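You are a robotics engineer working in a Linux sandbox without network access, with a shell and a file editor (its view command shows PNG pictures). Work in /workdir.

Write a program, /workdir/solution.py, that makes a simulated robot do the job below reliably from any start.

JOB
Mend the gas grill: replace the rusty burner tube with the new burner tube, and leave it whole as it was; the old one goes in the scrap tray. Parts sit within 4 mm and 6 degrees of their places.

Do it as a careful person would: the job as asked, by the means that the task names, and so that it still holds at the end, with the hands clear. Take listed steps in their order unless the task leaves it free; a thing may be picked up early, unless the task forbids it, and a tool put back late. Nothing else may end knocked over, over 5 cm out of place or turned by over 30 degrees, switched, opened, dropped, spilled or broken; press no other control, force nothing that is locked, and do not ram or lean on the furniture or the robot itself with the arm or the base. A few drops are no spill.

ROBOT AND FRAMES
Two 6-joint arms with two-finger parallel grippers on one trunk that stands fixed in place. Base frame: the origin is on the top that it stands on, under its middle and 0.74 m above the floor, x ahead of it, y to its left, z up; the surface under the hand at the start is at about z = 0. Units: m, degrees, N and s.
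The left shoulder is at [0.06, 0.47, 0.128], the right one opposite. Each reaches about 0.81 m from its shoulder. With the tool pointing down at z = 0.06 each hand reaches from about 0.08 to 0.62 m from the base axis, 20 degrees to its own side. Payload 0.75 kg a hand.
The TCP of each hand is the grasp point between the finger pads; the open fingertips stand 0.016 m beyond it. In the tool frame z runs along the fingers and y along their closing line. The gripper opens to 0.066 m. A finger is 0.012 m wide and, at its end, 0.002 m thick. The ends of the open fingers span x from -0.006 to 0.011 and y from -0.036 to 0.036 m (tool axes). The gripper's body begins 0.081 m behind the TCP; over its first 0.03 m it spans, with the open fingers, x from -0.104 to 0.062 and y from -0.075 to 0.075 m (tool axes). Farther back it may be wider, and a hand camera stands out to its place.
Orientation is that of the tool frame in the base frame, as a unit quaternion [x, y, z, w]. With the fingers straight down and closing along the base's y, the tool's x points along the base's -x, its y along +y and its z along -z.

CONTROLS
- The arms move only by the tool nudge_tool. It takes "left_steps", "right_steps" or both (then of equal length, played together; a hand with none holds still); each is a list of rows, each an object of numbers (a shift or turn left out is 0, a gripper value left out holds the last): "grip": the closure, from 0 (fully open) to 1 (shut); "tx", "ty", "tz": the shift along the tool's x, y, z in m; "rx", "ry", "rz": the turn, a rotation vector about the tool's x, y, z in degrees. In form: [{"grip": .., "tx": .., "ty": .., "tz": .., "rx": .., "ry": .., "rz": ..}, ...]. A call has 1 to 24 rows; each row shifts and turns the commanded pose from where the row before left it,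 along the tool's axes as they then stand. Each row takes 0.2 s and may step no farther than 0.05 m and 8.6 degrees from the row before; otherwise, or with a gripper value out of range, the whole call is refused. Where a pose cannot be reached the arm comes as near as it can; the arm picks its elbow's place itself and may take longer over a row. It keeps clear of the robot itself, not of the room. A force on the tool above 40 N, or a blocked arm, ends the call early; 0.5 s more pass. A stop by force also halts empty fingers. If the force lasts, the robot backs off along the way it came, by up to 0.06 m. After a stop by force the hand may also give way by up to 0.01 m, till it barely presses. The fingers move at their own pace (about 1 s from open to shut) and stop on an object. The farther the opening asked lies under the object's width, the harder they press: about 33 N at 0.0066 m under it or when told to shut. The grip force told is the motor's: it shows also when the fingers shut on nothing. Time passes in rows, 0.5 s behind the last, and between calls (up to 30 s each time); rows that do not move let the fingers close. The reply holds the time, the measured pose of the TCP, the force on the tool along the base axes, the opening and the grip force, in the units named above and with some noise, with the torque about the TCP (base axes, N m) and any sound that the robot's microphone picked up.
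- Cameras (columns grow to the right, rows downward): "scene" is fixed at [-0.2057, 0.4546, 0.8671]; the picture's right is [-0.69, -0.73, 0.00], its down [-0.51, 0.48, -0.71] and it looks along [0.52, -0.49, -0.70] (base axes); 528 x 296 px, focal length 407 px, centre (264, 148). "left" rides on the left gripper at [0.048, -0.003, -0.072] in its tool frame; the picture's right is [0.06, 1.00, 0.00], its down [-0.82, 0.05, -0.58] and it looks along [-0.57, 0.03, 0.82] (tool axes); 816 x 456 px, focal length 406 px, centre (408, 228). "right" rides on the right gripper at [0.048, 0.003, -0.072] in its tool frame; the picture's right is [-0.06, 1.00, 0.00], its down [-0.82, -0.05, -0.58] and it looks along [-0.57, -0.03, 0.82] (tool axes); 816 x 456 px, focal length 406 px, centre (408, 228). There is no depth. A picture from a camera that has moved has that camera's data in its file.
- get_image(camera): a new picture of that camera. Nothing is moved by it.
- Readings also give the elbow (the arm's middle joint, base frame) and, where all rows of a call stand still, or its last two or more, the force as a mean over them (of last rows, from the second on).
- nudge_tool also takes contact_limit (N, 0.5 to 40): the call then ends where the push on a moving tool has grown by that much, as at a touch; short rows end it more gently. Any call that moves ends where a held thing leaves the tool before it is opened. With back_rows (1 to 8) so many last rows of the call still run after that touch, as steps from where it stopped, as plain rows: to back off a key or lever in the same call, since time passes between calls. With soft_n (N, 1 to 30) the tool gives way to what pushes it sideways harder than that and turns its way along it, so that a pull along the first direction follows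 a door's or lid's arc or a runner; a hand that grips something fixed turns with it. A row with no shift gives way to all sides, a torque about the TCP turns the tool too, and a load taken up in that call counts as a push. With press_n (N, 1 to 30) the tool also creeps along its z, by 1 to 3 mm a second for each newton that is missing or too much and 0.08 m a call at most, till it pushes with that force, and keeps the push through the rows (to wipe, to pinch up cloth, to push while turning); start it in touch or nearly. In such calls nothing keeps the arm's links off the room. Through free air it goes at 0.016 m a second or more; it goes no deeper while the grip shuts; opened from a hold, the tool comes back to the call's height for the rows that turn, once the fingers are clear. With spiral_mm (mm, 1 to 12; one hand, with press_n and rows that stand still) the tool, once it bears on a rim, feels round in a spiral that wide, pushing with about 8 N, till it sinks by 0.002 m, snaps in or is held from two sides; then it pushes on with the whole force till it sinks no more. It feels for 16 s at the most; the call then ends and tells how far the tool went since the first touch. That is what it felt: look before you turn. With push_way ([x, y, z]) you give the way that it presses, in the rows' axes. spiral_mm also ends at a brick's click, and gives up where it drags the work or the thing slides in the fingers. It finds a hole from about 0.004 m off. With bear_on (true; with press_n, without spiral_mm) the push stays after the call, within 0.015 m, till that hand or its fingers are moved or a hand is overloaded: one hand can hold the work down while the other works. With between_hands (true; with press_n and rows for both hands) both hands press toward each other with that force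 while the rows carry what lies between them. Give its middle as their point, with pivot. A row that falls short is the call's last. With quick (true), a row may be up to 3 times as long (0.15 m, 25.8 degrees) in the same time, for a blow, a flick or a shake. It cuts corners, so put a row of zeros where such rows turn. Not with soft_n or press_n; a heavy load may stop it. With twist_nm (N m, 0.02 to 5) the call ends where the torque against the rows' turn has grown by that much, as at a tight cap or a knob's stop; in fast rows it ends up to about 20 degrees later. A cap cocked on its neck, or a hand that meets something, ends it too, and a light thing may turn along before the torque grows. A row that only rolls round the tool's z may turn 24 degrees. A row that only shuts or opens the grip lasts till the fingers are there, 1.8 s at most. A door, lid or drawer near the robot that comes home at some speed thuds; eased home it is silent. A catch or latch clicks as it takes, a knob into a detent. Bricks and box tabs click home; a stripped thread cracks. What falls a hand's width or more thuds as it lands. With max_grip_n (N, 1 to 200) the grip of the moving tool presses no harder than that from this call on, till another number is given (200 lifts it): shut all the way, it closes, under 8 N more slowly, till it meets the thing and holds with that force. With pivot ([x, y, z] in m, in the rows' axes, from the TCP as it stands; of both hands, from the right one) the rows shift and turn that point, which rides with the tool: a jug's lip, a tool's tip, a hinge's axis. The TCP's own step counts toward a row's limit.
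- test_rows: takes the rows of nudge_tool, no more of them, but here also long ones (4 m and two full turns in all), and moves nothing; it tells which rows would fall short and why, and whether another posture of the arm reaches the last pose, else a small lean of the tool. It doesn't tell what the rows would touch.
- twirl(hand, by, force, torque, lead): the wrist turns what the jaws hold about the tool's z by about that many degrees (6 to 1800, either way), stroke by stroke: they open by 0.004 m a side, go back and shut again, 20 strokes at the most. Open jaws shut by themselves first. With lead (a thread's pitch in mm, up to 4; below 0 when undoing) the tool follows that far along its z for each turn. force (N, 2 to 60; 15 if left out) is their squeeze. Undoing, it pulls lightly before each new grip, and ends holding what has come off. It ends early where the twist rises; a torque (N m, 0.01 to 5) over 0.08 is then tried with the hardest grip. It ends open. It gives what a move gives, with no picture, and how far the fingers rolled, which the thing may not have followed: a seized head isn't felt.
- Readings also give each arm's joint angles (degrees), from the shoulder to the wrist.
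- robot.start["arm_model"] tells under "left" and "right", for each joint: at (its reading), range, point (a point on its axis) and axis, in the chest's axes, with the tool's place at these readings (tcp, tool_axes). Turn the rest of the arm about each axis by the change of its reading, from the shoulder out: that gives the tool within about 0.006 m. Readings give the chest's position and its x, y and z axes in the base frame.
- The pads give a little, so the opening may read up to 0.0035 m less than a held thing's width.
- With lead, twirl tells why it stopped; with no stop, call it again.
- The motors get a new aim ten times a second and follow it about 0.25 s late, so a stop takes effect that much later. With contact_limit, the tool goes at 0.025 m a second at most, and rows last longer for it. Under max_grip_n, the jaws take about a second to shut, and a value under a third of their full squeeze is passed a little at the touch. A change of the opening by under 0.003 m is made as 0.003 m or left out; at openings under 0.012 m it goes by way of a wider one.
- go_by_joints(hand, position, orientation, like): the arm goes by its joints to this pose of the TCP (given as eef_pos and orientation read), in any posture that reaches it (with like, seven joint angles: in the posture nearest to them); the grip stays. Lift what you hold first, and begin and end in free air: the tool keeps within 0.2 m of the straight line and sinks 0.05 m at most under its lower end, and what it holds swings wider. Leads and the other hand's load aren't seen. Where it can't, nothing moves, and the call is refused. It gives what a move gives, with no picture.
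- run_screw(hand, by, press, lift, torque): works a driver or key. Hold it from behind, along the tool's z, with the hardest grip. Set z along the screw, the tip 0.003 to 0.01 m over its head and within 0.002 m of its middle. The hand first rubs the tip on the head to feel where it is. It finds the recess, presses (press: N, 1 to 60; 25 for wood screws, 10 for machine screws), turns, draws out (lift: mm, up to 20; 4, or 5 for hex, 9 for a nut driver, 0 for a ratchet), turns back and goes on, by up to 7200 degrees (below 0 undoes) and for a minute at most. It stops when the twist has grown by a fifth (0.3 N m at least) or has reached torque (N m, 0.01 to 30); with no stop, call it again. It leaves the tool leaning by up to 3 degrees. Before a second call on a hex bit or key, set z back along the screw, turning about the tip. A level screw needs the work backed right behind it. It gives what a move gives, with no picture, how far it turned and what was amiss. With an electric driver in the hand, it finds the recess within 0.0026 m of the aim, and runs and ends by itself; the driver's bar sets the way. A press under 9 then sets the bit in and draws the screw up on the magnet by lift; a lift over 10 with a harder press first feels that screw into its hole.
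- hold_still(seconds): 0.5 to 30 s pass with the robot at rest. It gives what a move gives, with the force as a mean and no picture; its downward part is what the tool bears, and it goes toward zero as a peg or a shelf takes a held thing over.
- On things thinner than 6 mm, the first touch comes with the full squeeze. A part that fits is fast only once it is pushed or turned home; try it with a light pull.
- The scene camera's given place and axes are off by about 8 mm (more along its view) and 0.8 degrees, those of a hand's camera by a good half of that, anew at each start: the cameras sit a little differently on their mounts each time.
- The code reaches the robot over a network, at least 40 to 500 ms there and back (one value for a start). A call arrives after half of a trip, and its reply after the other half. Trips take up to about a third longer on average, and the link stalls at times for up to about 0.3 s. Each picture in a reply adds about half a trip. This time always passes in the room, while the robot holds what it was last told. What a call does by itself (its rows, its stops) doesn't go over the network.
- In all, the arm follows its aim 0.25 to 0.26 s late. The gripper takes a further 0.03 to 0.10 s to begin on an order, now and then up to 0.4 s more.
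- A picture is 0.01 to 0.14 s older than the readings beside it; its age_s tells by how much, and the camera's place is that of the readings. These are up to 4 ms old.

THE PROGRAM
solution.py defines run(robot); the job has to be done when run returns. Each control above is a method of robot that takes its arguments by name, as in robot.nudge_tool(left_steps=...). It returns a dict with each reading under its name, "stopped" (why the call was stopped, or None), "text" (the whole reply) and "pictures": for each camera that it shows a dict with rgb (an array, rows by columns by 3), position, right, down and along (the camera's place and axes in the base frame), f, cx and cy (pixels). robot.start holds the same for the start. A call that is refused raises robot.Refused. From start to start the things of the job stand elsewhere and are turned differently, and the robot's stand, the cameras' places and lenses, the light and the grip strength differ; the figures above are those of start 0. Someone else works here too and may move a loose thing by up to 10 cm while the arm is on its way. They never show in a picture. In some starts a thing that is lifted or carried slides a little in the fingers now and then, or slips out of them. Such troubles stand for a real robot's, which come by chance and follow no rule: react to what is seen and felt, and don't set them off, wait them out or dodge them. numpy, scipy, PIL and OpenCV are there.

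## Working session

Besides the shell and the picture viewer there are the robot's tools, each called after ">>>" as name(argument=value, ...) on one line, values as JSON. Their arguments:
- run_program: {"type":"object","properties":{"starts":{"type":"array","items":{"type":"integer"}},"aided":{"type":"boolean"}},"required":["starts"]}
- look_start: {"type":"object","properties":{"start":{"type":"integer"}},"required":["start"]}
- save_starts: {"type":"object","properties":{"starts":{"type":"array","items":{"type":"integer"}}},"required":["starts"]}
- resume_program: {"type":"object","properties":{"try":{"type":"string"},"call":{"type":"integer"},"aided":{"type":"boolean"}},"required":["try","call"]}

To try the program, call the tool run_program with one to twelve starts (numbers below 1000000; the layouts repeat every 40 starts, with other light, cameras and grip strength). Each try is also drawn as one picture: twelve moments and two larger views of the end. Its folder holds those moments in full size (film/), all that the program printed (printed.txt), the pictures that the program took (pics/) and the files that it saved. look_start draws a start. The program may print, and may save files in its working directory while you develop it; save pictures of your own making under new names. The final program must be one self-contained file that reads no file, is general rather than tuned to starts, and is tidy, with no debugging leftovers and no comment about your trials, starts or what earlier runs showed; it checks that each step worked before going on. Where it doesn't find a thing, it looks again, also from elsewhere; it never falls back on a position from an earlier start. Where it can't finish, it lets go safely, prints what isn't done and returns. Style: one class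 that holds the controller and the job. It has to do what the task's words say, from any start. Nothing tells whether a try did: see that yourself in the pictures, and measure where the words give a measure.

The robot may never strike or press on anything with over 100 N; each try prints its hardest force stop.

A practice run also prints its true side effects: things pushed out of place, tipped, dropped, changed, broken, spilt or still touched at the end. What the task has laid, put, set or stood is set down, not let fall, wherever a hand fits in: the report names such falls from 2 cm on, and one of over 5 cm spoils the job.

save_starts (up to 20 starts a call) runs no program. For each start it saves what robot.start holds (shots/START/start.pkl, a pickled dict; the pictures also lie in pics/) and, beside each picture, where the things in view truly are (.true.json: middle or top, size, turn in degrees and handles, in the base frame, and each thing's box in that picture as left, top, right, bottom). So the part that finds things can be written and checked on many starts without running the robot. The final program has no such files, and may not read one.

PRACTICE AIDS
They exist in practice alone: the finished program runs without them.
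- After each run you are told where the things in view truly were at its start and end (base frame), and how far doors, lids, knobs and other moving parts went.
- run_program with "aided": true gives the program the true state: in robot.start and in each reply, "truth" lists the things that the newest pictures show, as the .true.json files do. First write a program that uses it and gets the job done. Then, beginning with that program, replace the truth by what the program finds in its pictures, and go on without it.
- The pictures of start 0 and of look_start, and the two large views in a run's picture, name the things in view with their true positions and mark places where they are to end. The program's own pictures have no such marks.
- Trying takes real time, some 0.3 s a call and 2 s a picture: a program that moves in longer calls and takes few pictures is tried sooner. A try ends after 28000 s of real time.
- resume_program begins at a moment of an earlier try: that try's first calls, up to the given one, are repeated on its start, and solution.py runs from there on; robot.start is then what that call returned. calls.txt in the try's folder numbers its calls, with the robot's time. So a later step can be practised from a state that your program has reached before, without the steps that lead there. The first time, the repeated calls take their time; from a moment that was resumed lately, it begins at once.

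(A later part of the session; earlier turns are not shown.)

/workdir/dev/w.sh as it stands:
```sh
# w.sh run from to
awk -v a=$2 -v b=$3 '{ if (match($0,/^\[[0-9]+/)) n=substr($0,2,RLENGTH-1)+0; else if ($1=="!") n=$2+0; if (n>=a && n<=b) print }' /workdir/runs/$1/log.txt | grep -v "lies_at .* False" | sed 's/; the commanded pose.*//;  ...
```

>>> run_program(starts=[84,86,88,91,92,94,95,96,99,100,103,104], aided=true)

```text
start 84: the program ran to its end; ended at 546 s after 296 calls; force stops 0; side effects: none; picture: runs/020_start84/film.png
truly, at the start (base frame, m): gas grill middle [0.382, 0.055, 0.064], turned -67.0 degrees; burner tube middle [0.37, 0.141, 0.058], turned -67.0 degrees; heat shield middle [0.366, 0.139, 0.088], turned -67.0 degrees; grill grate middle [0.366, 0.139, 0.116], turned -67.0 degrees; burner tube middle [0.409, -0.239, 0.013], turned 80.0 degrees; heat shield middle [0.432, -0.015, 0.088], turned -67.0 degrees; grill grate middle [0.432, -0.015, 0.116], turned -67.0 degrees; rusty burner tube middle [0.436, -0.014, 0.058], turned -67.0 degrees; scrap tray top [0.35, -0.435, 0.004], turned -90.0 degrees; scrap tray middle [0.35, -0.435, 0.014], turned -90.0 degrees
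truly, at the end (base frame, m): gas grill middle [0.382, 0.055, 0.064], turned -67.0 degrees; heat shield middle [0.366, 0.139, 0.088], turned -67.0 degrees; grill grate middle [0.366, 0.139, 0.116], turned -67.0 degrees; heat shield middle [0.432, -0.015, 0.088], turned -67.0 degrees; grill grate middle [0.431, -0.015, 0.116], turned -67.0 degrees; rusty burner tube middle [0.35, -0.436, 0.017], turned -91.0 degrees; scrap tray top [0.35, -0.435, 0.004], turned -90.0 degrees; scrap tray middle [0.35, -0.435, 0.014], turned -90.0 degrees; leaflet middle [0.638, -0.428, 0.133], turned -91.0 degrees
DONE calls 296 views 65 t 546.1 real 475 cpu 33 | !81:stopped in row 7 (left h, !201:stopped in row 11 (right, 281:tip

start 86: the program ran to its end; ended at 496 s after 271 calls; force stops 0; side effects: none; picture: runs/020_start86/film.png
truly, at the start (base frame, m): gas grill middle [0.274, 0.021, 0.064], turned -115.0 degrees; burner tube middle [0.329, 0.088, 0.058], turned -115.0 degrees; heat shield middle [0.325, 0.09, 0.088], turned -115.0 degrees; grill grate middle [0.325, 0.09, 0.116], turned -115.0 degrees; burner tube middle [0.41, -0.292, 0.013], turned 88.0 degrees; heat shield middle [0.255, -0.063, 0.088], turned -115.0 degrees; grill grate middle [0.255, -0.063, 0.116], turned -115.0 degrees; rusty burner tube middle [0.259, -0.064, 0.058], turned -115.0 degrees; scrap tray top [0.35, -0.385, 0.004], turned -90.0 degrees; scrap tray middle [0.35, -0.385, 0.014], turned -90.0 degrees; leaflet middle [0.684, -0.431, 0.133], turned -90.0 degrees
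truly, at the end (base frame, m): gas grill middle [0.274, 0.021, 0.064], turned -115.0 degrees; burner tube middle [0.329, 0.088, 0.058], turned -115.0 degrees; heat shield middle [0.325, 0.09, 0.088], turned -115.0 degrees; grill grate middle [0.325, 0.09, 0.116], turned -115.0 degrees; burner tube middle [0.26, -0.064, 0.058], turned -115.0 degrees; heat shield middle [0.255, -0.061, 0.088], turned 65.0 degrees; grill grate middle [0.256, -0.062, 0.116], turned -115.0 degrees; rusty burner tube middle [0.343, -0.384, 0.017], turned -90.0 degrees; scrap tray top [0.35, -0.385, 0.004], turned -90.0 degrees; scrap tray middle [0.35, -0.385, 0.014], turned -90.0 degrees
DONE calls 271 views 62 t 496.3 real 453 cpu 32 | 255:tip

start 88: the program ran to its end; ended at 648 s after 369 calls; force stops 0; side effects: none; picture: runs/020_start88/film.png
truly, at the start (base frame, m): gas grill middle [0.426, 0.098, 0.064], turned -126.0 degrees; burner tube middle [0.493, 0.153, 0.058], turned -126.0 degrees; heat shield middle [0.49, 0.155, 0.088], turned -126.0 degrees; grill grate middle [0.49, 0.155, 0.116], turned -126.0 degrees; burner tube middle [0.336, -0.248, 0.013], turned 88.0 degrees; heat shield middle [0.391, 0.019, 0.088], turned -126.0 degrees; grill grate middle [0.391, 0.019, 0.116], turned -126.0 degrees; rusty burner tube middle [0.394, 0.017, 0.058], turned -126.0 degrees; scrap tray top [0.293, -0.35, 0.004], turned -93.0 degrees; scrap tray middle [0.293, -0.35, 0.014], turned -93.0 degrees; leaflet middle [0.7, -0.401, 0.133], turned -90.0 degrees
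truly, at the end (base frame, m): gas grill middle [0.426, 0.098, 0.064], turned -126.0 degrees; burner tube middle [0.493, 0.153, 0.058], turned -126.0 degrees; heat shield middle [0.49, 0.155, 0.088], turned -126.0 degrees; grill grate middle [0.49, 0.155, 0.116], turned -126.0 degrees; burner tube middle [0.393, 0.016, 0.058], turned -126.0 degrees; heat shield middle [0.392, 0.019, 0.088], turned -126.0 degrees; grill grate middle [0.391, 0.021, 0.116], turned -126.0 degrees; rusty burner tube middle [0.291, -0.347, 0.017], turned -93.0 degrees; scrap tray top [0.293, -0.35, 0.004], turned -93.0 degrees; scrap tray middle [0.293, -0.35, 0.014], turned -93.0 degrees
DONE calls 369 views 74 t 648.2 real 564 cpu 39 | !270:stopped in row 14 (left , 302:tip, 345:tip

start 91: the program ran to its end; ended at 571 s after 278 calls; force stops 0; side effects: none; picture: runs/020_start91/film.png
truly, at the start (base frame, m): gas grill middle [0.282, 0.123, 0.064], turned -95.0 degrees; burner tube middle [0.311, 0.205, 0.058], turned -95.0 degrees; heat shield middle [0.307, 0.206, 0.088], turned -95.0 degrees; grill grate middle [0.307, 0.206, 0.116], turned -95.0 degrees; burner tube middle [0.219, -0.202, 0.013], turned 92.0 degrees; heat shield middle [0.294, 0.038, 0.088], turned -95.0 degrees; grill grate middle [0.294, 0.038, 0.116], turned -95.0 degrees; rusty burner tube middle [0.298, 0.038, 0.058], turned -95.0 degrees; scrap tray top [0.35, -0.385, 0.004], turned -90.0 degrees; scrap tray middle [0.35, -0.385, 0.014], turned -90.0 degrees
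truly, at the end (base frame, m): gas grill middle [0.282, 0.123, 0.064], turned -95.0 degrees; burner tube middle [0.311, 0.205, 0.058], turned -95.0 degrees; heat shield middle [0.307, 0.206, 0.088], turned -95.0 degrees; grill grate middle [0.307, 0.206, 0.116], turned -95.0 degrees; burner tube middle [0.299, 0.037, 0.058], turned -94.0 degrees; heat shield middle [0.293, 0.037, 0.088], turned -95.0 degrees; grill grate middle [0.293, 0.037, 0.116], turned -95.0 degrees; rusty burner tube middle [0.357, -0.38, 0.017], turned -90.0 degrees; scrap tray top [0.35, -0.385, 0.004], turned -90.0 degrees; scrap tray middle [0.35, -0.385, 0.014], turned -90.0 degrees; leaflet middle [0.645, -0.449, 0.133], turned -80.0 degrees
DONE calls 278 views 62 t 570.7 real 496 cpu 30 | 260:tip

start 92: the program ran to its end; ended at 576 s after 321 calls; force stops 0; side effects: none; picture: runs/020_start92/film.png
truly, at the start (base frame, m): gas grill middle [0.33, 0.162, 0.064], turned -119.0 degrees; burner tube middle [0.389, 0.225, 0.058], turned -119.0 degrees; heat shield middle [0.386, 0.227, 0.088], turned -119.0 degrees; grill grate middle [0.386, 0.227, 0.116], turned -119.0 degrees; burner tube middle [0.252, -0.147, 0.013], turned -89.0 degrees; heat shield middle [0.306, 0.08, 0.088], turned -119.0 degrees; grill grate middle [0.306, 0.08, 0.116], turned -119.0 degrees; rusty burner tube middle [0.309, 0.078, 0.058], turned -119.0 degrees; scrap tray top [0.35, -0.285, 0.004], turned -90.0 degrees; scrap tray middle [0.35, -0.285, 0.014], turned -90.0 degrees
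truly, at the end (base frame, m): gas grill middle [0.33, 0.162, 0.064], turned -119.0 degrees; burner tube middle [0.389, 0.225, 0.058], turned -119.0 degrees; heat shield middle [0.386, 0.227, 0.088], turned -119.0 degrees; grill grate middle [0.386, 0.227, 0.116], turned -119.0 degrees; burner tube middle [0.308, 0.077, 0.058], turned -118.0 degrees; heat shield middle [0.306, 0.079, 0.088], turned -119.0 degrees; grill grate middle [0.306, 0.08, 0.116], turned -118.0 degrees; rusty burner tube middle [0.35, -0.282, 0.017], turned 90.0 degrees; scrap tray top [0.35, -0.285, 0.004], turned -90.0 degrees; scrap tray middle [0.35, -0.285, 0.014], turned -90.0 degrees; leaflet middle [0.604, -0.369, 0.133], turned -90.0 degrees
DONE calls 321 views 69 t 576.3 real 513 cpu 37 | 269:tip, 307:tip

start 94: the program ran to its end; ended at 859 s after 400 calls; force stops 0; side effects: none; picture: runs/020_start94/film.png
truly, at the start (base frame, m): gas grill middle [0.376, 0.225, 0.064], turned -70.0 degrees; burner tube middle [0.368, 0.311, 0.058], turned -70.0 degrees; heat shield middle [0.364, 0.31, 0.088], turned -70.0 degrees; grill grate middle [0.364, 0.31, 0.116], turned -70.0 degrees; burner tube middle [0.172, -0.091, 0.013], turned 95.0 degrees; heat shield middle [0.421, 0.152, 0.088], turned -70.0 degrees; grill grate middle [0.421, 0.152, 0.116], turned -70.0 degrees; rusty burner tube middle [0.425, 0.154, 0.058], turned -70.0 degrees; scrap tray top [0.35, -0.285, 0.004], turned -90.0 degrees; scrap tray middle [0.35, -0.285, 0.014], turned -90.0 degrees; leaflet middle [0.661, -0.334, 0.133], turned -98.0 degrees
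truly, at the end (base frame, m): gas grill middle [0.376, 0.225, 0.064], turned -70.0 degrees; burner tube middle [0.368, 0.311, 0.058], turned -70.0 degrees; heat shield middle [0.364, 0.31, 0.088], turned -70.0 degrees; grill grate middle [0.364, 0.31, 0.116], turned -70.0 degrees; burner tube middle [0.425, 0.153, 0.058], turned -70.0 degrees; heat shield middle [0.422, 0.154, 0.088], turned -70.0 degrees; grill grate middle [0.421, 0.154, 0.116], turned -70.0 degrees; rusty burner tube middle [0.351, -0.284, 0.017], turned -90.0 degrees; scrap tray top [0.35, -0.285, 0.004], turned -90.0 degrees; scrap tray middle [0.35, -0.285, 0.014], turned -90.0 degrees
DONE calls 400 views 86 t 858.6 real 700 cpu 54 | 220:noseat new, 222:retreat new, 343:tip, 383:tip

start 95: the program ran to its end; ended at 835 s after 349 calls; force stops 0; side effects: none; picture: runs/020_start95/film.png
truly, at the start (base frame, m): gas grill middle [0.388, 0.219, 0.064], turned -55.0 degrees; burner tube middle [0.358, 0.3, 0.058], turned -55.0 degrees; heat shield middle [0.355, 0.298, 0.088], turned -55.0 degrees; grill grate middle [0.355, 0.298, 0.116], turned -55.0 degrees; burner tube middle [0.437, -0.138, 0.013], turned -111.0 degrees; heat shield middle [0.451, 0.16, 0.088], turned -55.0 degrees; grill grate middle [0.451, 0.16, 0.116], turned -55.0 degrees; rusty burner tube middle [0.454, 0.163, 0.058], turned -55.0 degrees; scrap tray top [0.35, -0.285, 0.004], turned -90.0 degrees; scrap tray middle [0.35, -0.285, 0.014], turned -90.0 degrees
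truly, at the end (base frame, m): gas grill middle [0.388, 0.219, 0.064], turned -55.0 degrees; burner tube middle [0.358, 0.3, 0.058], turned -55.0 degrees; heat shield middle [0.355, 0.298, 0.088], turned -55.0 degrees; grill grate middle [0.355, 0.298, 0.116], turned -55.0 degrees; burner tube middle [0.455, 0.162, 0.058], turned -55.0 degrees; heat shield middle [0.453, 0.16, 0.088], turned -55.0 degrees; grill grate middle [0.453, 0.161, 0.116], turned -55.0 degrees; rusty burner tube middle [0.345, -0.286, 0.017], turned 90.0 degrees; scrap tray top [0.35, -0.285, 0.004], turned -90.0 degrees; scrap tray middle [0.35, -0.285, 0.014], turned -90.0 degrees
DONE calls 349 views 78 t 834.8 real 668 cpu 52 | 228:moved new, 331:tip

start 96: the program ran to its end; ended at 627 s after 292 calls; force stops 0; side effects: none; picture: runs/020_start96/film.png
truly, at the start (base frame, m): gas grill middle [0.33, 0.105, 0.064], turned -131.0 degrees; burner tube middle [0.402, 0.154, 0.058], turned -131.0 degrees; heat shield middle [0.399, 0.156, 0.088], turned -131.0 degrees; grill grate middle [0.399, 0.156, 0.116], turned -131.0 degrees; burner tube middle [0.369, -0.214, 0.013], turned 72.0 degrees; heat shield middle [0.289, 0.029, 0.088], turned -131.0 degrees; grill grate middle [0.289, 0.029, 0.116], turned -131.0 degrees; rusty burner tube middle [0.292, 0.027, 0.058], turned -131.0 degrees; scrap tray top [0.35, -0.385, 0.004], turned -90.0 degrees; scrap tray middle [0.35, -0.385, 0.014], turned -90.0 degrees
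truly, at the end (base frame, m): gas grill middle [0.33, 0.105, 0.064], turned -131.0 degrees; burner tube middle [0.402, 0.154, 0.058], turned -131.0 degrees; heat shield middle [0.399, 0.156, 0.088], turned -131.0 degrees; grill grate middle [0.399, 0.156, 0.116], turned -131.0 degrees; burner tube middle [0.292, 0.028, 0.058], turned -131.0 degrees; heat shield middle [0.29, 0.028, 0.088], turned -131.0 degrees; grill grate middle [0.288, 0.03, 0.116], turned -131.0 degrees; rusty burner tube middle [0.351, -0.38, 0.017], turned 90.0 degrees; scrap tray top [0.35, -0.385, 0.004], turned -90.0 degrees; scrap tray middle [0.35, -0.385, 0.014], turned -90.0 degrees; leaflet middle [0.634, -0.436, 0.133], turned -96.0 degrees
DONE calls 292 views 62 t 627.0 real 522 cpu 32 | 270:tip

start 99: the program ran to its end; ended at 602 s after 305 calls; force stops 0; side effects: none; picture: runs/020_start99/film.png
truly, at the start (base frame, m): gas grill middle [0.359, 0.088, 0.064], turned -52.0 degrees; burner tube middle [0.324, 0.167, 0.058], turned -52.0 degrees; heat shield middle [0.321, 0.165, 0.088], turned -52.0 degrees; grill grate middle [0.321, 0.165, 0.116], turned -52.0 degrees; burner tube middle [0.389, -0.273, 0.013], turned -85.0 degrees; heat shield middle [0.425, 0.033, 0.088], turned -52.0 degrees; grill grate middle [0.425, 0.033, 0.116], turned -52.0 degrees; rusty burner tube middle [0.428, 0.035, 0.058], turned -52.0 degrees; scrap tray top [0.35, -0.385, 0.004], turned -90.0 degrees; scrap tray middle [0.35, -0.385, 0.014], turned -90.0 degrees
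truly, at the end (base frame, m): gas grill middle [0.359, 0.088, 0.064], turned -52.0 degrees; burner tube middle [0.324, 0.167, 0.058], turned -52.0 degrees; heat shield middle [0.321, 0.165, 0.088], turned -52.0 degrees; grill grate middle [0.321, 0.165, 0.116], turned -52.0 degrees; burner tube middle [0.428, 0.036, 0.058], turned -52.0 degrees; heat shield middle [0.425, 0.034, 0.088], turned -52.0 degrees; grill grate middle [0.425, 0.035, 0.116], turned -52.0 degrees; rusty burner tube middle [0.348, -0.383, 0.017], turned -90.0 degrees; scrap tray top [0.35, -0.385, 0.004], turned -90.0 degrees; scrap tray middle [0.35, -0.385, 0.014], turned -90.0 degrees; leaflet middle [0.679, -0.414, 0.133], turned -97.0 degrees
DONE calls 305 views 64 t 601.7 real 509 cpu 35 | 139:nogrip rus, 288:tip

start 100: the program ran to its end; ended at 512 s after 274 calls; force stops 0; side effects: none; picture: runs/020_start100/film.png
truly, at the start (base frame, m): gas grill middle [0.272, 0.031, 0.064], turned -106.0 degrees; burner tube middle [0.315, 0.106, 0.058], turned -106.0 degrees; heat shield middle [0.312, 0.107, 0.088], turned -106.0 degrees; grill grate middle [0.312, 0.107, 0.116], turned -106.0 degrees; burner tube middle [0.398, -0.283, 0.013], turned 65.0 degrees; heat shield middle [0.267, -0.055, 0.088], turned -106.0 degrees; grill grate middle [0.267, -0.055, 0.116], turned -106.0 degrees; rusty burner tube middle [0.27, -0.056, 0.058], turned -106.0 degrees; scrap tray top [0.35, -0.485, 0.004], turned -90.0 degrees; scrap tray middle [0.35, -0.485, 0.014], turned -90.0 degrees
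truly, at the end (base frame, m): gas grill middle [0.272, 0.031, 0.064], turned -106.0 degrees; burner tube middle [0.315, 0.106, 0.058], turned -106.0 degrees; heat shield middle [0.312, 0.107, 0.088], turned -106.0 degrees; grill grate middle [0.312, 0.107, 0.116], turned -106.0 degrees; burner tube middle [0.271, -0.055, 0.058], turned -106.0 degrees; heat shield middle [0.266, -0.054, 0.088], turned -106.0 degrees; grill grate middle [0.265, -0.054, 0.116], turned -105.0 degrees; rusty burner tube middle [0.354, -0.485, 0.017], turned -90.0 degrees; scrap tray top [0.35, -0.485, 0.004], turned -90.0 degrees; scrap tray middle [0.35, -0.485, 0.014], turned -90.0 degrees; leaflet middle [0.679, -0.48, 0.133], turned -83.0 degrees
DONE calls 274 views 62 t 512.0 real 449 cpu 31 | 258:tip

start 103: the program ran to its end; ended at 502 s after 279 calls; force stops 0; side effects: none; picture: runs/020_start103/film.png
truly, at the start (base frame, m): gas grill middle [0.293, 0.004, 0.064], turned -78.0 degrees; burner tube middle [0.297, 0.09, 0.058], turned -78.0 degrees; heat shield middle [0.293, 0.09, 0.088], turned -78.0 degrees; grill grate middle [0.293, 0.09, 0.116], turned -78.0 degrees; burner tube middle [0.268, -0.272, 0.013], turned 93.0 degrees; heat shield middle [0.329, -0.074, 0.088], turned -78.0 degrees; grill grate middle [0.329, -0.074, 0.116], turned -78.0 degrees; rusty burner tube middle [0.333, -0.074, 0.058], turned -78.0 degrees; scrap tray top [0.35, -0.385, 0.004], turned -90.0 degrees; scrap tray middle [0.35, -0.385, 0.014], turned -90.0 degrees
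truly, at the end (base frame, m): gas grill middle [0.293, 0.004, 0.064], turned -78.0 degrees; burner tube middle [0.297, 0.09, 0.058], turned -78.0 degrees; heat shield middle [0.293, 0.09, 0.088], turned -78.0 degrees; grill grate middle [0.293, 0.09, 0.116], turned -78.0 degrees; burner tube middle [0.333, -0.073, 0.058], turned -77.0 degrees; heat shield middle [0.329, -0.073, 0.088], turned -78.0 degrees; grill grate middle [0.329, -0.073, 0.116], turned -78.0 degrees; rusty burner tube middle [0.345, -0.385, 0.017], turned -90.0 degrees; scrap tray top [0.35, -0.385, 0.004], turned -90.0 degrees; scrap tray middle [0.35, -0.385, 0.014], turned -90.0 degrees; leaflet middle [0.659, -0.404, 0.133], turned -90.0 degrees
DONE calls 279 views 62 t 501.5 real 454 cpu 29 | 263:tip

start 104: the program ran to its end; ended at 935 s after 448 calls; force stops 0; side effects: none; picture: runs/020_start104/film.png
truly, at the start (base frame, m): gas grill middle [0.401, 0.196, 0.064], turned -57.0 degrees; burner tube middle [0.373, 0.278, 0.058], turned -57.0 degrees; heat shield middle [0.37, 0.276, 0.088], turned -57.0 degrees; grill grate middle [0.37, 0.276, 0.116], turned -57.0 degrees; burner tube middle [0.368, -0.151, 0.013], turned 110.0 degrees; heat shield middle [0.462, 0.136, 0.088], turned -57.0 degrees; grill grate middle [0.462, 0.136, 0.116], turned -57.0 degrees; rusty burner tube middle [0.466, 0.138, 0.058], turned -57.0 degrees; scrap tray top [0.35, -0.285, 0.004], turned -90.0 degrees; scrap tray middle [0.35, -0.285, 0.014], turned -90.0 degrees
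truly, at the end (base frame, m): gas grill middle [0.401, 0.196, 0.064], turned -57.0 degrees; burner tube middle [0.373, 0.278, 0.058], turned -57.0 degrees; heat shield middle [0.37, 0.276, 0.088], turned -57.0 degrees; grill grate middle [0.37, 0.276, 0.116], turned -57.0 degrees; burner tube middle [0.467, 0.138, 0.058], turned -57.0 degrees; heat shield middle [0.463, 0.136, 0.088], turned -57.0 degrees; grill grate middle [0.464, 0.136, 0.116], turned -56.0 degrees; rusty burner tube middle [0.345, -0.286, 0.017], turned 90.0 degrees; scrap tray top [0.35, -0.285, 0.004], turned -90.0 degrees; scrap tray middle [0.35, -0.285, 0.014], turned -90.0 degrees; leaflet middle [0.634, -0.288, 0.133], turned -96.0 degrees
DONE calls 448 views 97 t 934.8 real 770 cpu 65 | !103:stopped in row 9 (left h, !253:stopped in row 22 (left , !352:stopped in row 8 (left h, 363:moved gra, 387:tip, 430:tip
```

```bash
cd /workdir; bash dev/w.sh 020_start88 285 370 190; echo; bash dev/w.sh 020_start92 250 330 190
```

```text
[285 v61] settle 1 [ 0.1 -0.4 -0.2] 0.48
[286 v61] grip True 0.74/90 op 0.0480
[287 v62] in hand 0.77/70 0.63/26 op 0.0480 slide [ 0.1 -1.2 0.9 -0.4 -0.3 1.1] skew 0.0 at (0.421 0.467 0.001 yaw 1 tilt 0.2) F [0.7 0.3 0.8] TRUE err [-0.3 2. 0.8] yaw 0 tilt 0
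[290 v63] in hand 0.76/72 0.74/32 op 0.0471 slide [ 0.2 -1. 1.2 -2. -0.5 0.6] skew 0.0 at (0.419 0.465 0.143 yaw 2 tilt 2.3) F [ 0.6 -0.3 -6.5] TRUE err [-0.4 1.6 1.5] yaw 1 tilt 2
[292 v63] settle 2 [ 0.5 -1.4 -0.7] 0.20
[295 v64] in hand 0.76/73 op 0.0471 slide [-0.1 -0. 0.1 -0. 0.1 0. ] skew 0.0 at [-3.9 1.4 33.9 -0.4 1.9 -0.1] F [-0.2 1.4 -3.6] TRUE err [4.9 3.5 0.6] yaw 0 tilt 1
[295 v64] grill_stays True 0.76/73 0.93/19 [-0.5 -0.4 -1.6 -0.1 0.1 0.1]
[300 v64] settle 5 [ 0.3 -0.1 -1.9] 0.19
[302 v65] in hand 0.76/72 op 0.0471 slide [-0. 0. -0. 0. -0.1 -0.1] skew 0.0 at [-0.5 2. 29. -0. 0.1 0.2] F [ 6.2 -6.4 -2.7] TRUE err [5.5 3.6 0.7] yaw 0 tilt 1
[302 v65] tip_in
[304 v65] settle 2 [ 0.8 -0. 0.7] 0.13
[310 v65] settle 6 [-0.1 -0.4 2.2] 0.35
[311 v65] touch miss [-0.4 -1.2 2. ] F [ 3.2 -4.8 -3. ]
[312 v65] touch miss [-1.5 -2.7 1.6] F [ 3.5 -4.8 -2.6]
[313 v65] touch miss [ 2.2 -2.2 9.8] F [-3. 5.4 -1.2]
[313 v65] seat True
[314 v65] touch miss [-0.4 -0.3 0.4] F [-2. 1.1 -3.7]
[318 v66] recognise grate True 0.78/93 (0.400 0.020 0.112 yaw -125 tilt 2.3) [-1.2 -0.2 -4.8 0.9 0.2 1.2] TRUE err [ 5.3 3.8 -0.3] yaw 0 tilt 2
[318 v66] PLAN grate seat -> seat right 2.7 (+180 p24 r0 y0) (0.398 0.023 0.108 yaw -126 tilt 1.0)
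[324 v67] recognise grate True 0.81/106 (0.399 0.017 0.112 yaw -124 tilt 2.4) [ 3.7 0.3 -0.1 0.4 1.2 0.1] TRUE err [ 3.3 0.5 -0.4] yaw 1 tilt 2
[327 v68] recognise grate True 0.78/102 (0.398 0.017 0.112 yaw -124 tilt 2.4) [ 0.6 -0.4 0. 0.1 0.2 0.1] TRUE err [ 2.6 0.2 -0.4] yaw 1 tilt 2
[329 v68] settle 2 [-0.2 1. -0.5] 0.19
[332 v68] settle 3 [-0.4 0.5 -0.1] 0.22
[333 v68] grip True 0.78/102 op 0.0484
[334 v69] in hand 0.67/66 op 0.0484 slide [ 0.1 -0.5 0.3 0.1 -0.1 -0.1] skew 0.0 at [5.1 2.8 4.1 2.8 1. 1.4] F [0.2 0.4 3.1] TRUE err [ 2.1 0.5 -0.2] yaw 1 tilt 2
[337 v70] in hand 0.75/73 op 0.0484 slide [-0.4 0.1 -0.2 0.3 1.5 -0.5] skew 0.0 at [ 8. 4.3 35.3 3.2 1.2 1. ] F [ 0.1 -0.3 -6.1] TRUE err [2. 0.6 0. ] yaw 0 tilt 3
[339 v70] settle 2 [-1.2 -0.7 -0.9] 0.27
[341 v71] in hand 0.70/68 op 0.0484 slide [ 0. -0. 0. -0. -0.1 -0. ] skew 0.0 at [ 1.3 -0.3 39.1 0. -0.2 -0.2] F [-2.7 -4.4 -4.5] TRUE err [ 2.7 -0.3 -0.2] yaw -0 tilt 2
[341 v71] grill_stays True 0.70/68 0.67/93 [ 1.4 0.2 0.4 -0. 0.1 -0.1]
[343 v71] settle 2 [-0.6 0.4 2. ] 0.44
[345 v72] in hand 0.73/71 op 0.0484 slide [ 0. 0. -0. 0. 0. 0.2] skew 0.0 at [ 0.7 0.1 27.9 0.3 -0.3 0.3] F [ 4.2 5. -2.9] TRUE err [ 2.2 0.9 -0.4] yaw 0 tilt 2
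[345 v72] tip_in
[349 v72] settle 4 [ 0. -0.5 -0.3] 0.43
[355 v72] settle 6 [-0. -0.2 2.1] 0.41
[356 v72] touch miss [ 0.6 0.2 -0.6] F [ 3.1 5.9 -2.3]
[357 v72] touch miss [ 0.9 0.5 -0.6] F [ 3.6 5.3 -4.8]
[358 v72] touch miss [ 1.1 0.5 -1. ] F [ 4.5 5.4 -3.4]
[359 v72] touch miss [ 1.5 0.8 -1.2] F [ 3.5 4.7 -3.5]
[360 v72] touch miss [ 1.6 1.6 -0.9] F [ 3.7 5.1 -5.7]
[361 v72] touch miss [-0.1 1.7 3.9] F [-3.5 -3. -4.6]
[361 v72] seat True
[362 v72] touch miss [0.5 0.1 0.8] F [-1.8 -3.5 -3.4]
[366 v73] recognise grate True 0.83/116 (0.394 0.022 0.107 yaw -126 tilt 0.4) [-1.6 0.7 -3.3 0.7 0.9 -0.1] TRUE err [3.3 1.2 0.3] yaw 0 tilt 0
[366 v73] lies_at grate seat True [ 2.9 -2.5 -0.5 0.6 1.3 -0. ]
DONE calls 369 views 74 t 648.2 real 564 cpu 39 | !270:stopped in row 14 (left , 302:tip, 345:tip

[253 v56] settle 4 [ 0.5 0.3 -0. ] 0.22
[254 v56] grip True 0.73/89 op 0.0484
[255 v57] in hand 0.84/77 op 0.0484 slide [-0. -0.7 0.5 0. 0.1 -0.1] skew 0.0 at (0.440 0.560 0.002 yaw 90 tilt 0.3) F [1.9 0.4 1.4] TRUE err [-2.2 -2.5 2.3] yaw 0 tilt 0
[258 v58] in hand 0.83/75 op 0.0484 slide [-0. -0. -0.1 -0.1 0.1 0.1] skew 0.0 at (0.438 0.556 0.140 yaw 90 tilt 0.5) F [ 1.2 0.2 -6.2] TRUE err [-2.9 -3.8 2.2] yaw 0 tilt 1
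[260 v58] settle 2 [-0.6 0.1 0.3] 0.45
[264 v59] in hand 0.86/78 op 0.0484 slide [ 0. -0. -0. 0. -0.1 0. ] skew 0.0 at [-6.2 0.5 28.6 -0.5 2.6 -0. ] F [-1. 3. -4.1] TRUE err [ 1.8 0.5 -0.1] yaw 1 tilt 2
[264 v59] grill_stays True 0.86/78 0.42/8 [-0.8 0.1 -1.5 -0.1 0.1 0.1]
[267 v59] settle 3 [-0.1 -0.2 -0.1] 0.41
[269 v60] in hand 0.82/74 op 0.0484 slide [-0. 0. -0.1 0. -0. -0. ] skew 0.0 at [-1.1 2.1 29.3 0.2 -0.3 0.1] F [ 2.1 -2.5 -2.8] TRUE err [1. 0.7 0.7] yaw -0 tilt 1
[269 v60] tip_in
[271 v60] settle 2 [0.8 0.2 0.4] 0.28
[276 v60] settle 5 [ 0.1 -0.1 -0.3] 0.40
[277 v60] touch miss [ 0. -0.5 0.4] F [ 3.1 -4.4 -3.4]
[278 v60] touch miss [-1.6 -1.8 0.6] F [ 3.2 -5.9 -3.3]
[279 v60] touch miss [ 0.6 -0.8 4.7] F [-1.9 3.8 -1.4]
[279 v60] seat True
[280 v60] touch miss [-0. 0. 0.] F [ 0.6 0.6 -0.6]
[284 v61] recognise grate True 0.85/112 (0.311 0.079 0.112 yaw -118 tilt 2.2) [-1.3 2. 0.9 2.1 0.9 -0.1] TRUE err [ 0.6 0.3 -0. ] yaw -0 tilt 2
[284 v61] PLAN grate seat -> seat left 0.2 (-0 p8 r0 y0) (0.308 0.080 0.107 yaw -118 tilt 0.9)
[287 v62] recognise grate True 0.85/116 (0.311 0.079 0.112 yaw -118 tilt 2.2) [ 0.1 0. -0.1 -0. 0.2 -0.1] TRUE err [ 0.6 0.1 -0.1] yaw -0 tilt 2
[290 v63] recognise grate True 0.82/99 (0.311 0.078 0.112 yaw -118 tilt 2.1) [ 0.3 0.2 0.1 -0. 0.4 -0. ] TRUE err [ 0.6 -0.3 0. ] yaw -0 tilt 2
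[292 v63] settle 2 [-0.7 -0.5 -0.6] 0.38
[294 v63] settle 2 [-0.2 -0.6 0.8] 0.16
[295 v63] grip True 0.82/99 op 0.0484
[296 v64] in hand 0.81/72 op 0.0484 slide [ 0.2 0. 1.1 0.2 -0.5 0.1] skew 0.0 at [-1.7 4.3 4.6 2.2 0.2 0.3] F [0.2 0.9 4.3] TRUE err [1.7 1. 0. ] yaw -0 tilt 2
[299 v65] in hand 0.80/72 op 0.0484 slide [-0. -0. -0.1 0.1 -0. -0.2] skew 0.0 at [-4.9 5.8 39.5 1.4 0.5 0.3] F [ 0.9 0. -5.1] TRUE err [1.9 1.5 0.9] yaw -0 tilt 2
[301 v65] settle 2 [-0.1 0.4 -1. ] 0.32
[303 v66] in hand 0.84/75 op 0.0484 slide [ 0. 0. -0.2 0.1 -0.1 0. ] skew 0.0 at [-1. 1.3 39.1 -0.1 0.1 -0.2] F [-2.6 2.1 -3.9] TRUE err [1.4 1.1 0.5] yaw 1 tilt 0
[303 v66] grill_stays True 0.84/75 0.95/19 [-0.5 1. -1.9 -0. 0.2 0.1]
[305 v66] settle 2 [-0.4 -0.2 0.7] 0.28
[307 v67] in hand 0.81/73 op 0.0484 slide [-0. -0. 0.1 -0.1 0. 0. ] skew 0.0 at [-1.8 1.5 30. -0.3 -0.2 -0.1] F [ 0.5 -0.2 -1.7] TRUE err [1.9 1.6 0.3] yaw -0 tilt 0
[307 v67] tip_in
[309 v67] settle 2 [-0. -0.3 -0.4] 0.13
[311 v67] settle 2 [-0.1 -0.1 1.1] 0.17
[312 v67] touch miss [-2.6 -1.3 -0.8] F [ 2.4 -5.2 -3.2]
[313 v67] touch miss [-0. 0.4 1.4] F [-1.9 4.4 -3.5]
[313 v67] seat True
[314 v67] touch miss [ 0.3 -0.2 1.2] F [-0.8 1.5 -4.4]
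[318 v68] recognise grate True 0.83/113 (0.307 0.079 0.108 yaw -118 tilt 0.2) [ 0.5 1.7 -0.3 0. 0.7 -0.2] TRUE err [ 1. -1.2 0.5] yaw -0 tilt 0
[318 v68] lies_at grate seat True [ 1.9 -0.4 0.1 0. 0.7 0.1]
DONE calls 321 views 69 t 576.3 real 513 cpu 37 | 269:tip, 307:tip
```

```bash
cd /workdir; bash dev/w.sh 020_start94 195 225 190; echo ...; bash dev/w.sh 020_start94 325 400 190; echo; bash dev/w.sh 020_start104 370 450 190
```

```text
[198 v46] recognise new tube True 0.93/111 (0.172 -0.092 -0.000 yaw 96 tilt 0.5) [ 0.7 -3.3 3.1 0.3 0.8 0.5] TRUE err [-0.1 -0.4 -0.2] yaw 1 tilt 0
[201 v47] recognise new tube True 0.91/156 (0.173 -0.091 0.002 yaw 96 tilt 0.7) [ 0.3 -1.1 1.9 -0.3 0.1 -0. ] TRUE err [ 0.9 -0. 1.8] yaw 1 tilt 0
[204 v47] settle 3 [-0.1 -0.7 -3.4] 0.34
[205 v47] settle 1 [-0.4 0.5 -0.8] 0.12
[206 v47] grip True 0.91/156 op 0.0211
[207 v48] in hand 0.88/154 op 0.0211 slide [ 1. -2.6 -1.4 0.4 -0.9 0.6] skew 0.0 at (0.173 -0.090 0.001 yaw 96 tilt 0.4) F [-0.5 0.6 0.8] TRUE err [0.7 0.2 1.3] yaw 1 tilt 0
[210 v49] in hand 0.93/161 op 0.0211 slide [-0.1 0. -0. 0.1 0.1 -0. ] skew 0.0 at (0.176 -0.091 0.153 yaw 96 tilt 19.4) F [ 2.1 -6.2 -0.2] TRUE err [0.3 1.1 1.4] yaw 2 tilt 19
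[212 v49] settle 2 [-0.8 1.2 0.8] 0.29
[216 v50] in hand 0.85/145 op 0.0211 slide [ 0.8 -0.2 0.1 0.2 -3.7 -0. ] skew 2.9 at [ 1.9 -7.1 97.7 -1.1 -4.4 -0.1] F [-0.9 1. -0.8] TRUE err [-2.9 6.1 1. ] yaw 1 tilt 5
[216 v50] grill_stays True 0.85/145 0.76/40 [-1.6 1.6 -0.6 -0.2 0.3 -0. ]
[218 v50] settle 2 [-0.4 -0.4 1.8] 0.41
[220 v51] in hand 0.85/144 op 0.0207 slide [ 0.8 0.1 -0.2 0.3 -3.7 -0. ] skew 6.6 at [ 0.7 -0.1 30.3 0.4 -6.7 0.1] F [ 0.1 -0.6 0.6] TRUE err [-3.7 6.7 0.5] yaw 1 tilt 7
[220 v51] seat False
[222 v51] RETREAT new tube 2.2 (0.195 -0.055 0.000 yaw 150 tilt 0.0)
[225 v52] in hand 0.86/147 op 0.0207 slide [ 0.9 1.2 -2.5 4.3 -5.9 -0.6] skew 12.5 at (0.194 -0.051 0.142 yaw 149 tilt 12.6) F [-2. 5.7 -2.6] TRUE err [-0.1 0.6 0.5] yaw 1 tilt 13
...
[326 v73] settle 3 [ 0.4 -0.7 -0.3] 0.31
[327 v73] settle 1 [ 0.2 -0.4 -0.1] 0.27
[328 v73] grip True 0.74/89 op 0.0485
[329 v74] in hand 0.82/77 op 0.0485 slide [-0.2 -0.4 -0.5 -0. 0.7 0.4] skew 0.0 at (0.416 0.578 0.002 yaw 90 tilt 0.6) F [-0.9 0.9 1.9] TRUE err [-12.9 6.8 1.6] yaw 1 tilt 0
[332 v75] in hand 0.82/77 op 0.0485 slide [-0. 0. -0.1 -0.2 -0.1 0.1] skew 0.0 at (0.413 0.579 0.143 yaw 90 tilt 0.5) F [ 1. 0.6 -6. ] TRUE err [-12.5 6. 0.9] yaw 1 tilt 0
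[334 v75] settle 2 [-0.3 0. -0.2] 0.31
[337 v76] in hand 0.79/74 op 0.0485 slide [-0.3 -0.1 -3.7 -0.2 0.8 0.4] skew 0.0 at [-3.8 0.9 29.5 0.8 2.4 0.4] F [-3.7 1.9 -5.2] TRUE err [-3.8 4.2 0.7] yaw 2 tilt 2
[337 v76] grill_stays True 0.79/74 0.47/9 [-0.2 -0.2 -0.6 0. 0. -0. ]
[341 v76] settle 4 [-0.3 -0.4 0.1] 0.23
[343 v77] in hand 0.81/75 op 0.0485 slide [-0. -0. -0.1 -0. -0.1 -0.1] skew 0.0 at [ 1.5 -1.3 31.5 -0.1 -0.3 -0.2] F [ 0.5 0.1 -1.7] TRUE err [-4. 3.9 0.6] yaw 1 tilt 0
[343 v77] tip_in
[346 v77] settle 3 [-0.1 -0.2 0.4] 0.32
[348 v77] settle 2 [-0.6 -0.2 -0.2] 0.30
[349 v77] touch miss [ 0.7 1.4 -0.9] F [ 4.2 -3.4 -3.9]
[350 v77] touch miss [-0.2 -0.4 -0.9] F [ 2.7 -2.7 -5.9]
[351 v77] touch miss [-0.7 -0.9 0.2] F [ 4.5 -4.6 -2.6]
[352 v77] touch miss [-1. -2.9 1.4] F [ 6.2 -7.5 -4.1]
[353 v77] touch miss [-0.6 -1.9 4.7] F [-3.9 3. 1.1]
[353 v77] seat True
[354 v77] touch miss [ 0.1 -0.1 0.4] F [-3.4 1.9 -4.4]
[358 v78] recognise grate True 0.85/111 (0.413 0.158 0.113 yaw -69 tilt 2.1) [-0.2 -1.9 1.1 -2.5 0.3 -0. ] TRUE err [-3.5 5.9 1. ] yaw 1 tilt 2
[358 v78] PLAN grate seat -> seat left 0.1 (-0 p8 r0 y0) (0.417 0.157 0.108 yaw -69 tilt 0.2)
[361 v79] recognise grate True 0.88/115 (0.413 0.158 0.113 yaw -69 tilt 2.3) [ 0.2 0.1 -0.3 -0.1 -0.3 -0.1] TRUE err [-3.3 5.8 0.7] yaw 1 tilt 2
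[364 v80] recognise grate True 0.84/102 (0.413 0.158 0.113 yaw -69 tilt 2.2) [-0.4 -0.5 0.2 -0. 0.2 0.1] TRUE err [-3.9 6. 0.9] yaw 1 tilt 2
[367 v80] settle 3 [-0. 0.8 -0.4] 0.13
[369 v80] settle 2 [-0.2 0. 0.3] 0.14
[370 v80] grip True 0.84/102 op 0.0485
[371 v81] in hand 0.77/71 op 0.0485 slide [-0.1 -0.3 -0.7 0.2 0.1 0.1] skew 0.0 at [-1.9 -4.6 4.3 -2.4 -0.3 -0.3] F [ 0.6 -0.8 0.8] TRUE err [-3.9 5.1 0.5] yaw 1 tilt 2
[374 v82] in hand 0.79/72 op 0.0485 slide [-0. -0.1 0.1 0. -0. 0.3] skew 0.0 at [-2.4 -5.5 40. -2.6 0.3 -0. ] F [ 0.6 -0.4 -5.6] TRUE err [-3.9 5. 1.2] yaw 1 tilt 3
[376 v82] settle 2 [-0.2 0.2 0.8] 0.20
[378 v83] in hand 0.78/72 op 0.0485 slide [-0. 0.1 -0.1 0. -0.1 -0.1] skew 0.0 at [ 1. -0.6 41.1 -0.2 -0.2 -0.2] F [ 0.5 0.1 -3.2] TRUE err [-3.5 4.6 1.3] yaw 1 tilt 0
[378 v83] grill_stays True 0.78/72 0.94/20 [ 0.3 0.4 -1.2 -0.1 -0. 0.1]
[381 v83] settle 3 [0.2 0.3 0.1] 0.25
[383 v84] in hand 0.77/71 op 0.0485 slide [-0. 0. -0.1 0. -0.1 0. ] skew 0.0 at [ 1.9 -0.7 29.5 -0. -0.3 -0.2] F [ 0.7 0.3 -2.4] TRUE err [-3.3 4.8 0.6] yaw 1 tilt 0
[383 v84] tip_in
[386 v84] settle 3 [-0.2 -0.8 -0.7] 0.23
[388 v84] settle 2 [-0.5 -0.5 -0.6] 0.25
[389 v84] touch miss [ 0.8 0.2 -0.7] F [ 3.4 -4.3 -3.8]
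[390 v84] touch miss [ 0.2 -0.5 -0.8] F [ 3.7 -4.4 -3.7]
[391 v84] touch miss [ 0.5 -2.4 0. ] F [ 5.9 -7.1 -4.7]
[392 v84] touch miss [0.5 0.5 0.6] F [-3.5 2.2 -4.8]
[392 v84] seat True
[393 v84] touch miss [-0.4 0.5 0.3] F [-2. 2.3 -4.3]
[397 v85] recognise grate True 0.86/116 (0.417 0.159 0.108 yaw -69 tilt 0.4) [ 0.4 -1.5 0.4 -0. -0.5 -0.2] TRUE err [-3.8 4.9 1.2] yaw 1 tilt 0
[397 v85] lies_at grate seat True [-1.7 1.2 0. -0.1 -0.5 -0.2]
DONE calls 400 views 86 t 858.6 real 700 cpu 54 | 220:noseat new, 222:retreat new, 343:tip, 383:tip

[371 v84] recognise grate True 0.90/106 (0.177 0.051 0.002 yaw -131 tilt 0.6) [-0.4 -0.8 0.3 0. 0.2 -0. ] TRUE err [-3.5 1.3 2.3] yaw -0 tilt 0
[373 v84] settle 2 [-0. 0. -0.3] 0.34
[374 v84] settle 1 [-0.4 -0.9 0.6] 0.13
[375 v84] grip True 0.90/106 op 0.0484
[376 v85] in hand 0.85/77 op 0.0484 slide [ 0.1 0.2 0.4 0.1 -0.5 0.1] skew 0.0 at (0.178 0.052 0.002 yaw -131 tilt 1.2) F [-1. 2.3 5.1] TRUE err [-2.5 2.9 2.4] yaw -0 tilt 0
[379 v86] in hand 0.88/80 op 0.0484 slide [ 0. -0.1 0.1 -0.2 0.1 -0.2] skew 0.0 at (0.181 0.054 0.141 yaw -131 tilt 1.0) F [ 0.6 -0.9 -5.5] TRUE err [-0.7 4. 2.3] yaw -1 tilt 1
[381 v86] settle 2 [-1. -1.9 -0.4] 0.19
[383 v87] in hand 0.79/72 op 0.0484 slide [ 0.1 0. -0.1 0.1 -0.2 0.1] skew 0.0 at [-0. -0.1 36.1 -1.3 -0.3 -0.1] F [-2.9 2.8 -5.4] TRUE err [-4.8 1.7 0.6] yaw -0 tilt 1
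[383 v87] grill_stays True 0.79/72 0.65/13 [-0.3 0.4 -0.9 0. 0.1 0. ]
[385 v87] settle 2 [-0.5 -0.4 0.5] 0.45
[387 v88] in hand 0.78/70 op 0.0484 slide [-0. 0. -0. -0.1 0. -0.1] skew 0.0 at [ 0.1 1. 30.5 -0.1 -0.1 -0.2] F [ 4.7 -3.3 -1.4] TRUE err [-4.9 1. 1. ] yaw -0 tilt 0
[387 v88] tip_in
[392 v88] settle 5 [ 0.7 -0. 0.3] 0.21
[398 v88] settle 6 [-0.1 0.1 1.8] 0.18
[399 v88] touch miss [-0.8 0. -2.7] F [ 4.8 -3.6 -3.4]
[400 v88] touch miss [-0.1 -1.4 -2.5] F [ 7.7 -6.4 -5. ]
[401 v88] touch miss [ 0.8 -2.9 -0.3] F [ 9.8 -9.2 -4.4]
[402 v88] touch miss [ 0.9 -0.2 5.9] F [-5.1 4.4 -0.6]
[402 v88] seat True
[403 v88] touch miss [ 0.3 -0.2 0.5] F [ 0.6 -1.3 -4. ]
[407 v89] recognise grate True 0.89/117 (0.462 0.136 0.113 yaw -57 tilt 2.2) [2.3 2. 0.1 2. 1.3 0.2] TRUE err [-3.5 -0.4 0.6] yaw -1 tilt 2
[407 v89] PLAN grate seat -> seat left 0.4 (-0 p16 r0 y0) (0.458 0.136 0.108 yaw -57 tilt 0.7)
[410 v90] recognise grate True 0.88/111 (0.462 0.136 0.112 yaw -57 tilt 2.1) [-0. 0. -0.5 -0. 0.1 -0.1] TRUE err [-3.5 -0.4 0.1] yaw -1 tilt 2
[413 v91] recognise grate True 0.84/101 (0.462 0.136 0.112 yaw -57 tilt 2.2) [ 0.1 -0.2 0.1 0. -0. -0. ] TRUE err [-3.6 -0.5 0.2] yaw -1 tilt 2
[415 v91] settle 2 [ 1. 0.9 -0.2] 0.36
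[417 v91] settle 2 [0.4 0.9 1.2] 0.24
[418 v91] grip True 0.84/101 op 0.0484
[419 v92] in hand 0.79/75 op 0.0484 slide [-0.1 0.7 1.2 -0. 0.2 0.3] skew 0.0 at [2.6 2.2 4.7 2.1 0.6 0.2] F [-0.4 0.8 6.8] TRUE err [-3.7 -1. 0.2] yaw -1 tilt 2
[422 v93] in hand 0.85/79 op 0.0484 slide [ 0.1 0. -0.1 0.2 -0.4 0.1] skew 0.0 at [ 0.8 4.7 36.9 1.9 1. 0.3] F [ 1.2 -0.6 -5.7] TRUE err [-3.6 -0.9 0.4] yaw -1 tilt 2
[424 v93] settle 2 [-0.3 0.6 -2.6] 0.20
[426 v94] in hand 0.85/80 op 0.0484 slide [-0. -0. 0. -0.1 0. -0.1] skew 0.0 at [ 0.8 1.3 37.6 -0. -0.1 -0.3] F [ 4.7 -2.5 -3.8] TRUE err [-3.4 -0.4 0.2] yaw -0 tilt 1
[426 v94] grill_stays True 0.85/80 0.91/19 [ 0.5 -0.5 -1.6 -0.1 -0. -0. ]
[428 v94] settle 2 [-0.3 0.1 -1.2] 0.29
[430 v95] in hand 0.85/79 op 0.0484 slide [-0. -0. -0. 0. -0. 0.1] skew 0.0 at [-1.3 0.9 29. -0.1 -0.1 -0. ] F [ 0.5 -0.9 -2.1] TRUE err [-3.8 -1. 0.5] yaw -0 tilt 1
[430 v95] tip_in
[432 v95] settle 2 [-0.1 0.8 0.1] 0.42
[437 v95] settle 5 [0.1 0.5 0.7] 0.21
[438 v95] touch miss [ 0.6 -0.9 -0.3] F [ 6.1 -4.9 -3.7]
[439 v95] touch miss [ 1.4 -2.9 1.1] F [ 8.7 -7.8 -4.3]
[440 v95] touch miss [ 2.6 -0.1 2. ] F [-3.5 3.2 -3. ]
[440 v95] seat True
[441 v95] touch miss [-0.5 0.2 1.4] F [-3.5 1.8 -5.3]
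[445 v96] recognise grate True 0.88/110 (0.461 0.135 0.108 yaw -57 tilt 0.3) [-0.8 1.5 -0.9 0. 0.6 -0. ] TRUE err [-3.2 -0.6 0.7] yaw -1 tilt 0
[445 v96] lies_at grate seat True [1.9 1.7 0.1 0. 0.3 0.3]
DONE calls 448 views 97 t 934.8 real 770 cpu 65 | !103:stopped in row 9 (left h, !253:stopped in row 22 (left , !352:stopped in row 8 (left h, 363:moved gra, 387:tip, 430:tip
```

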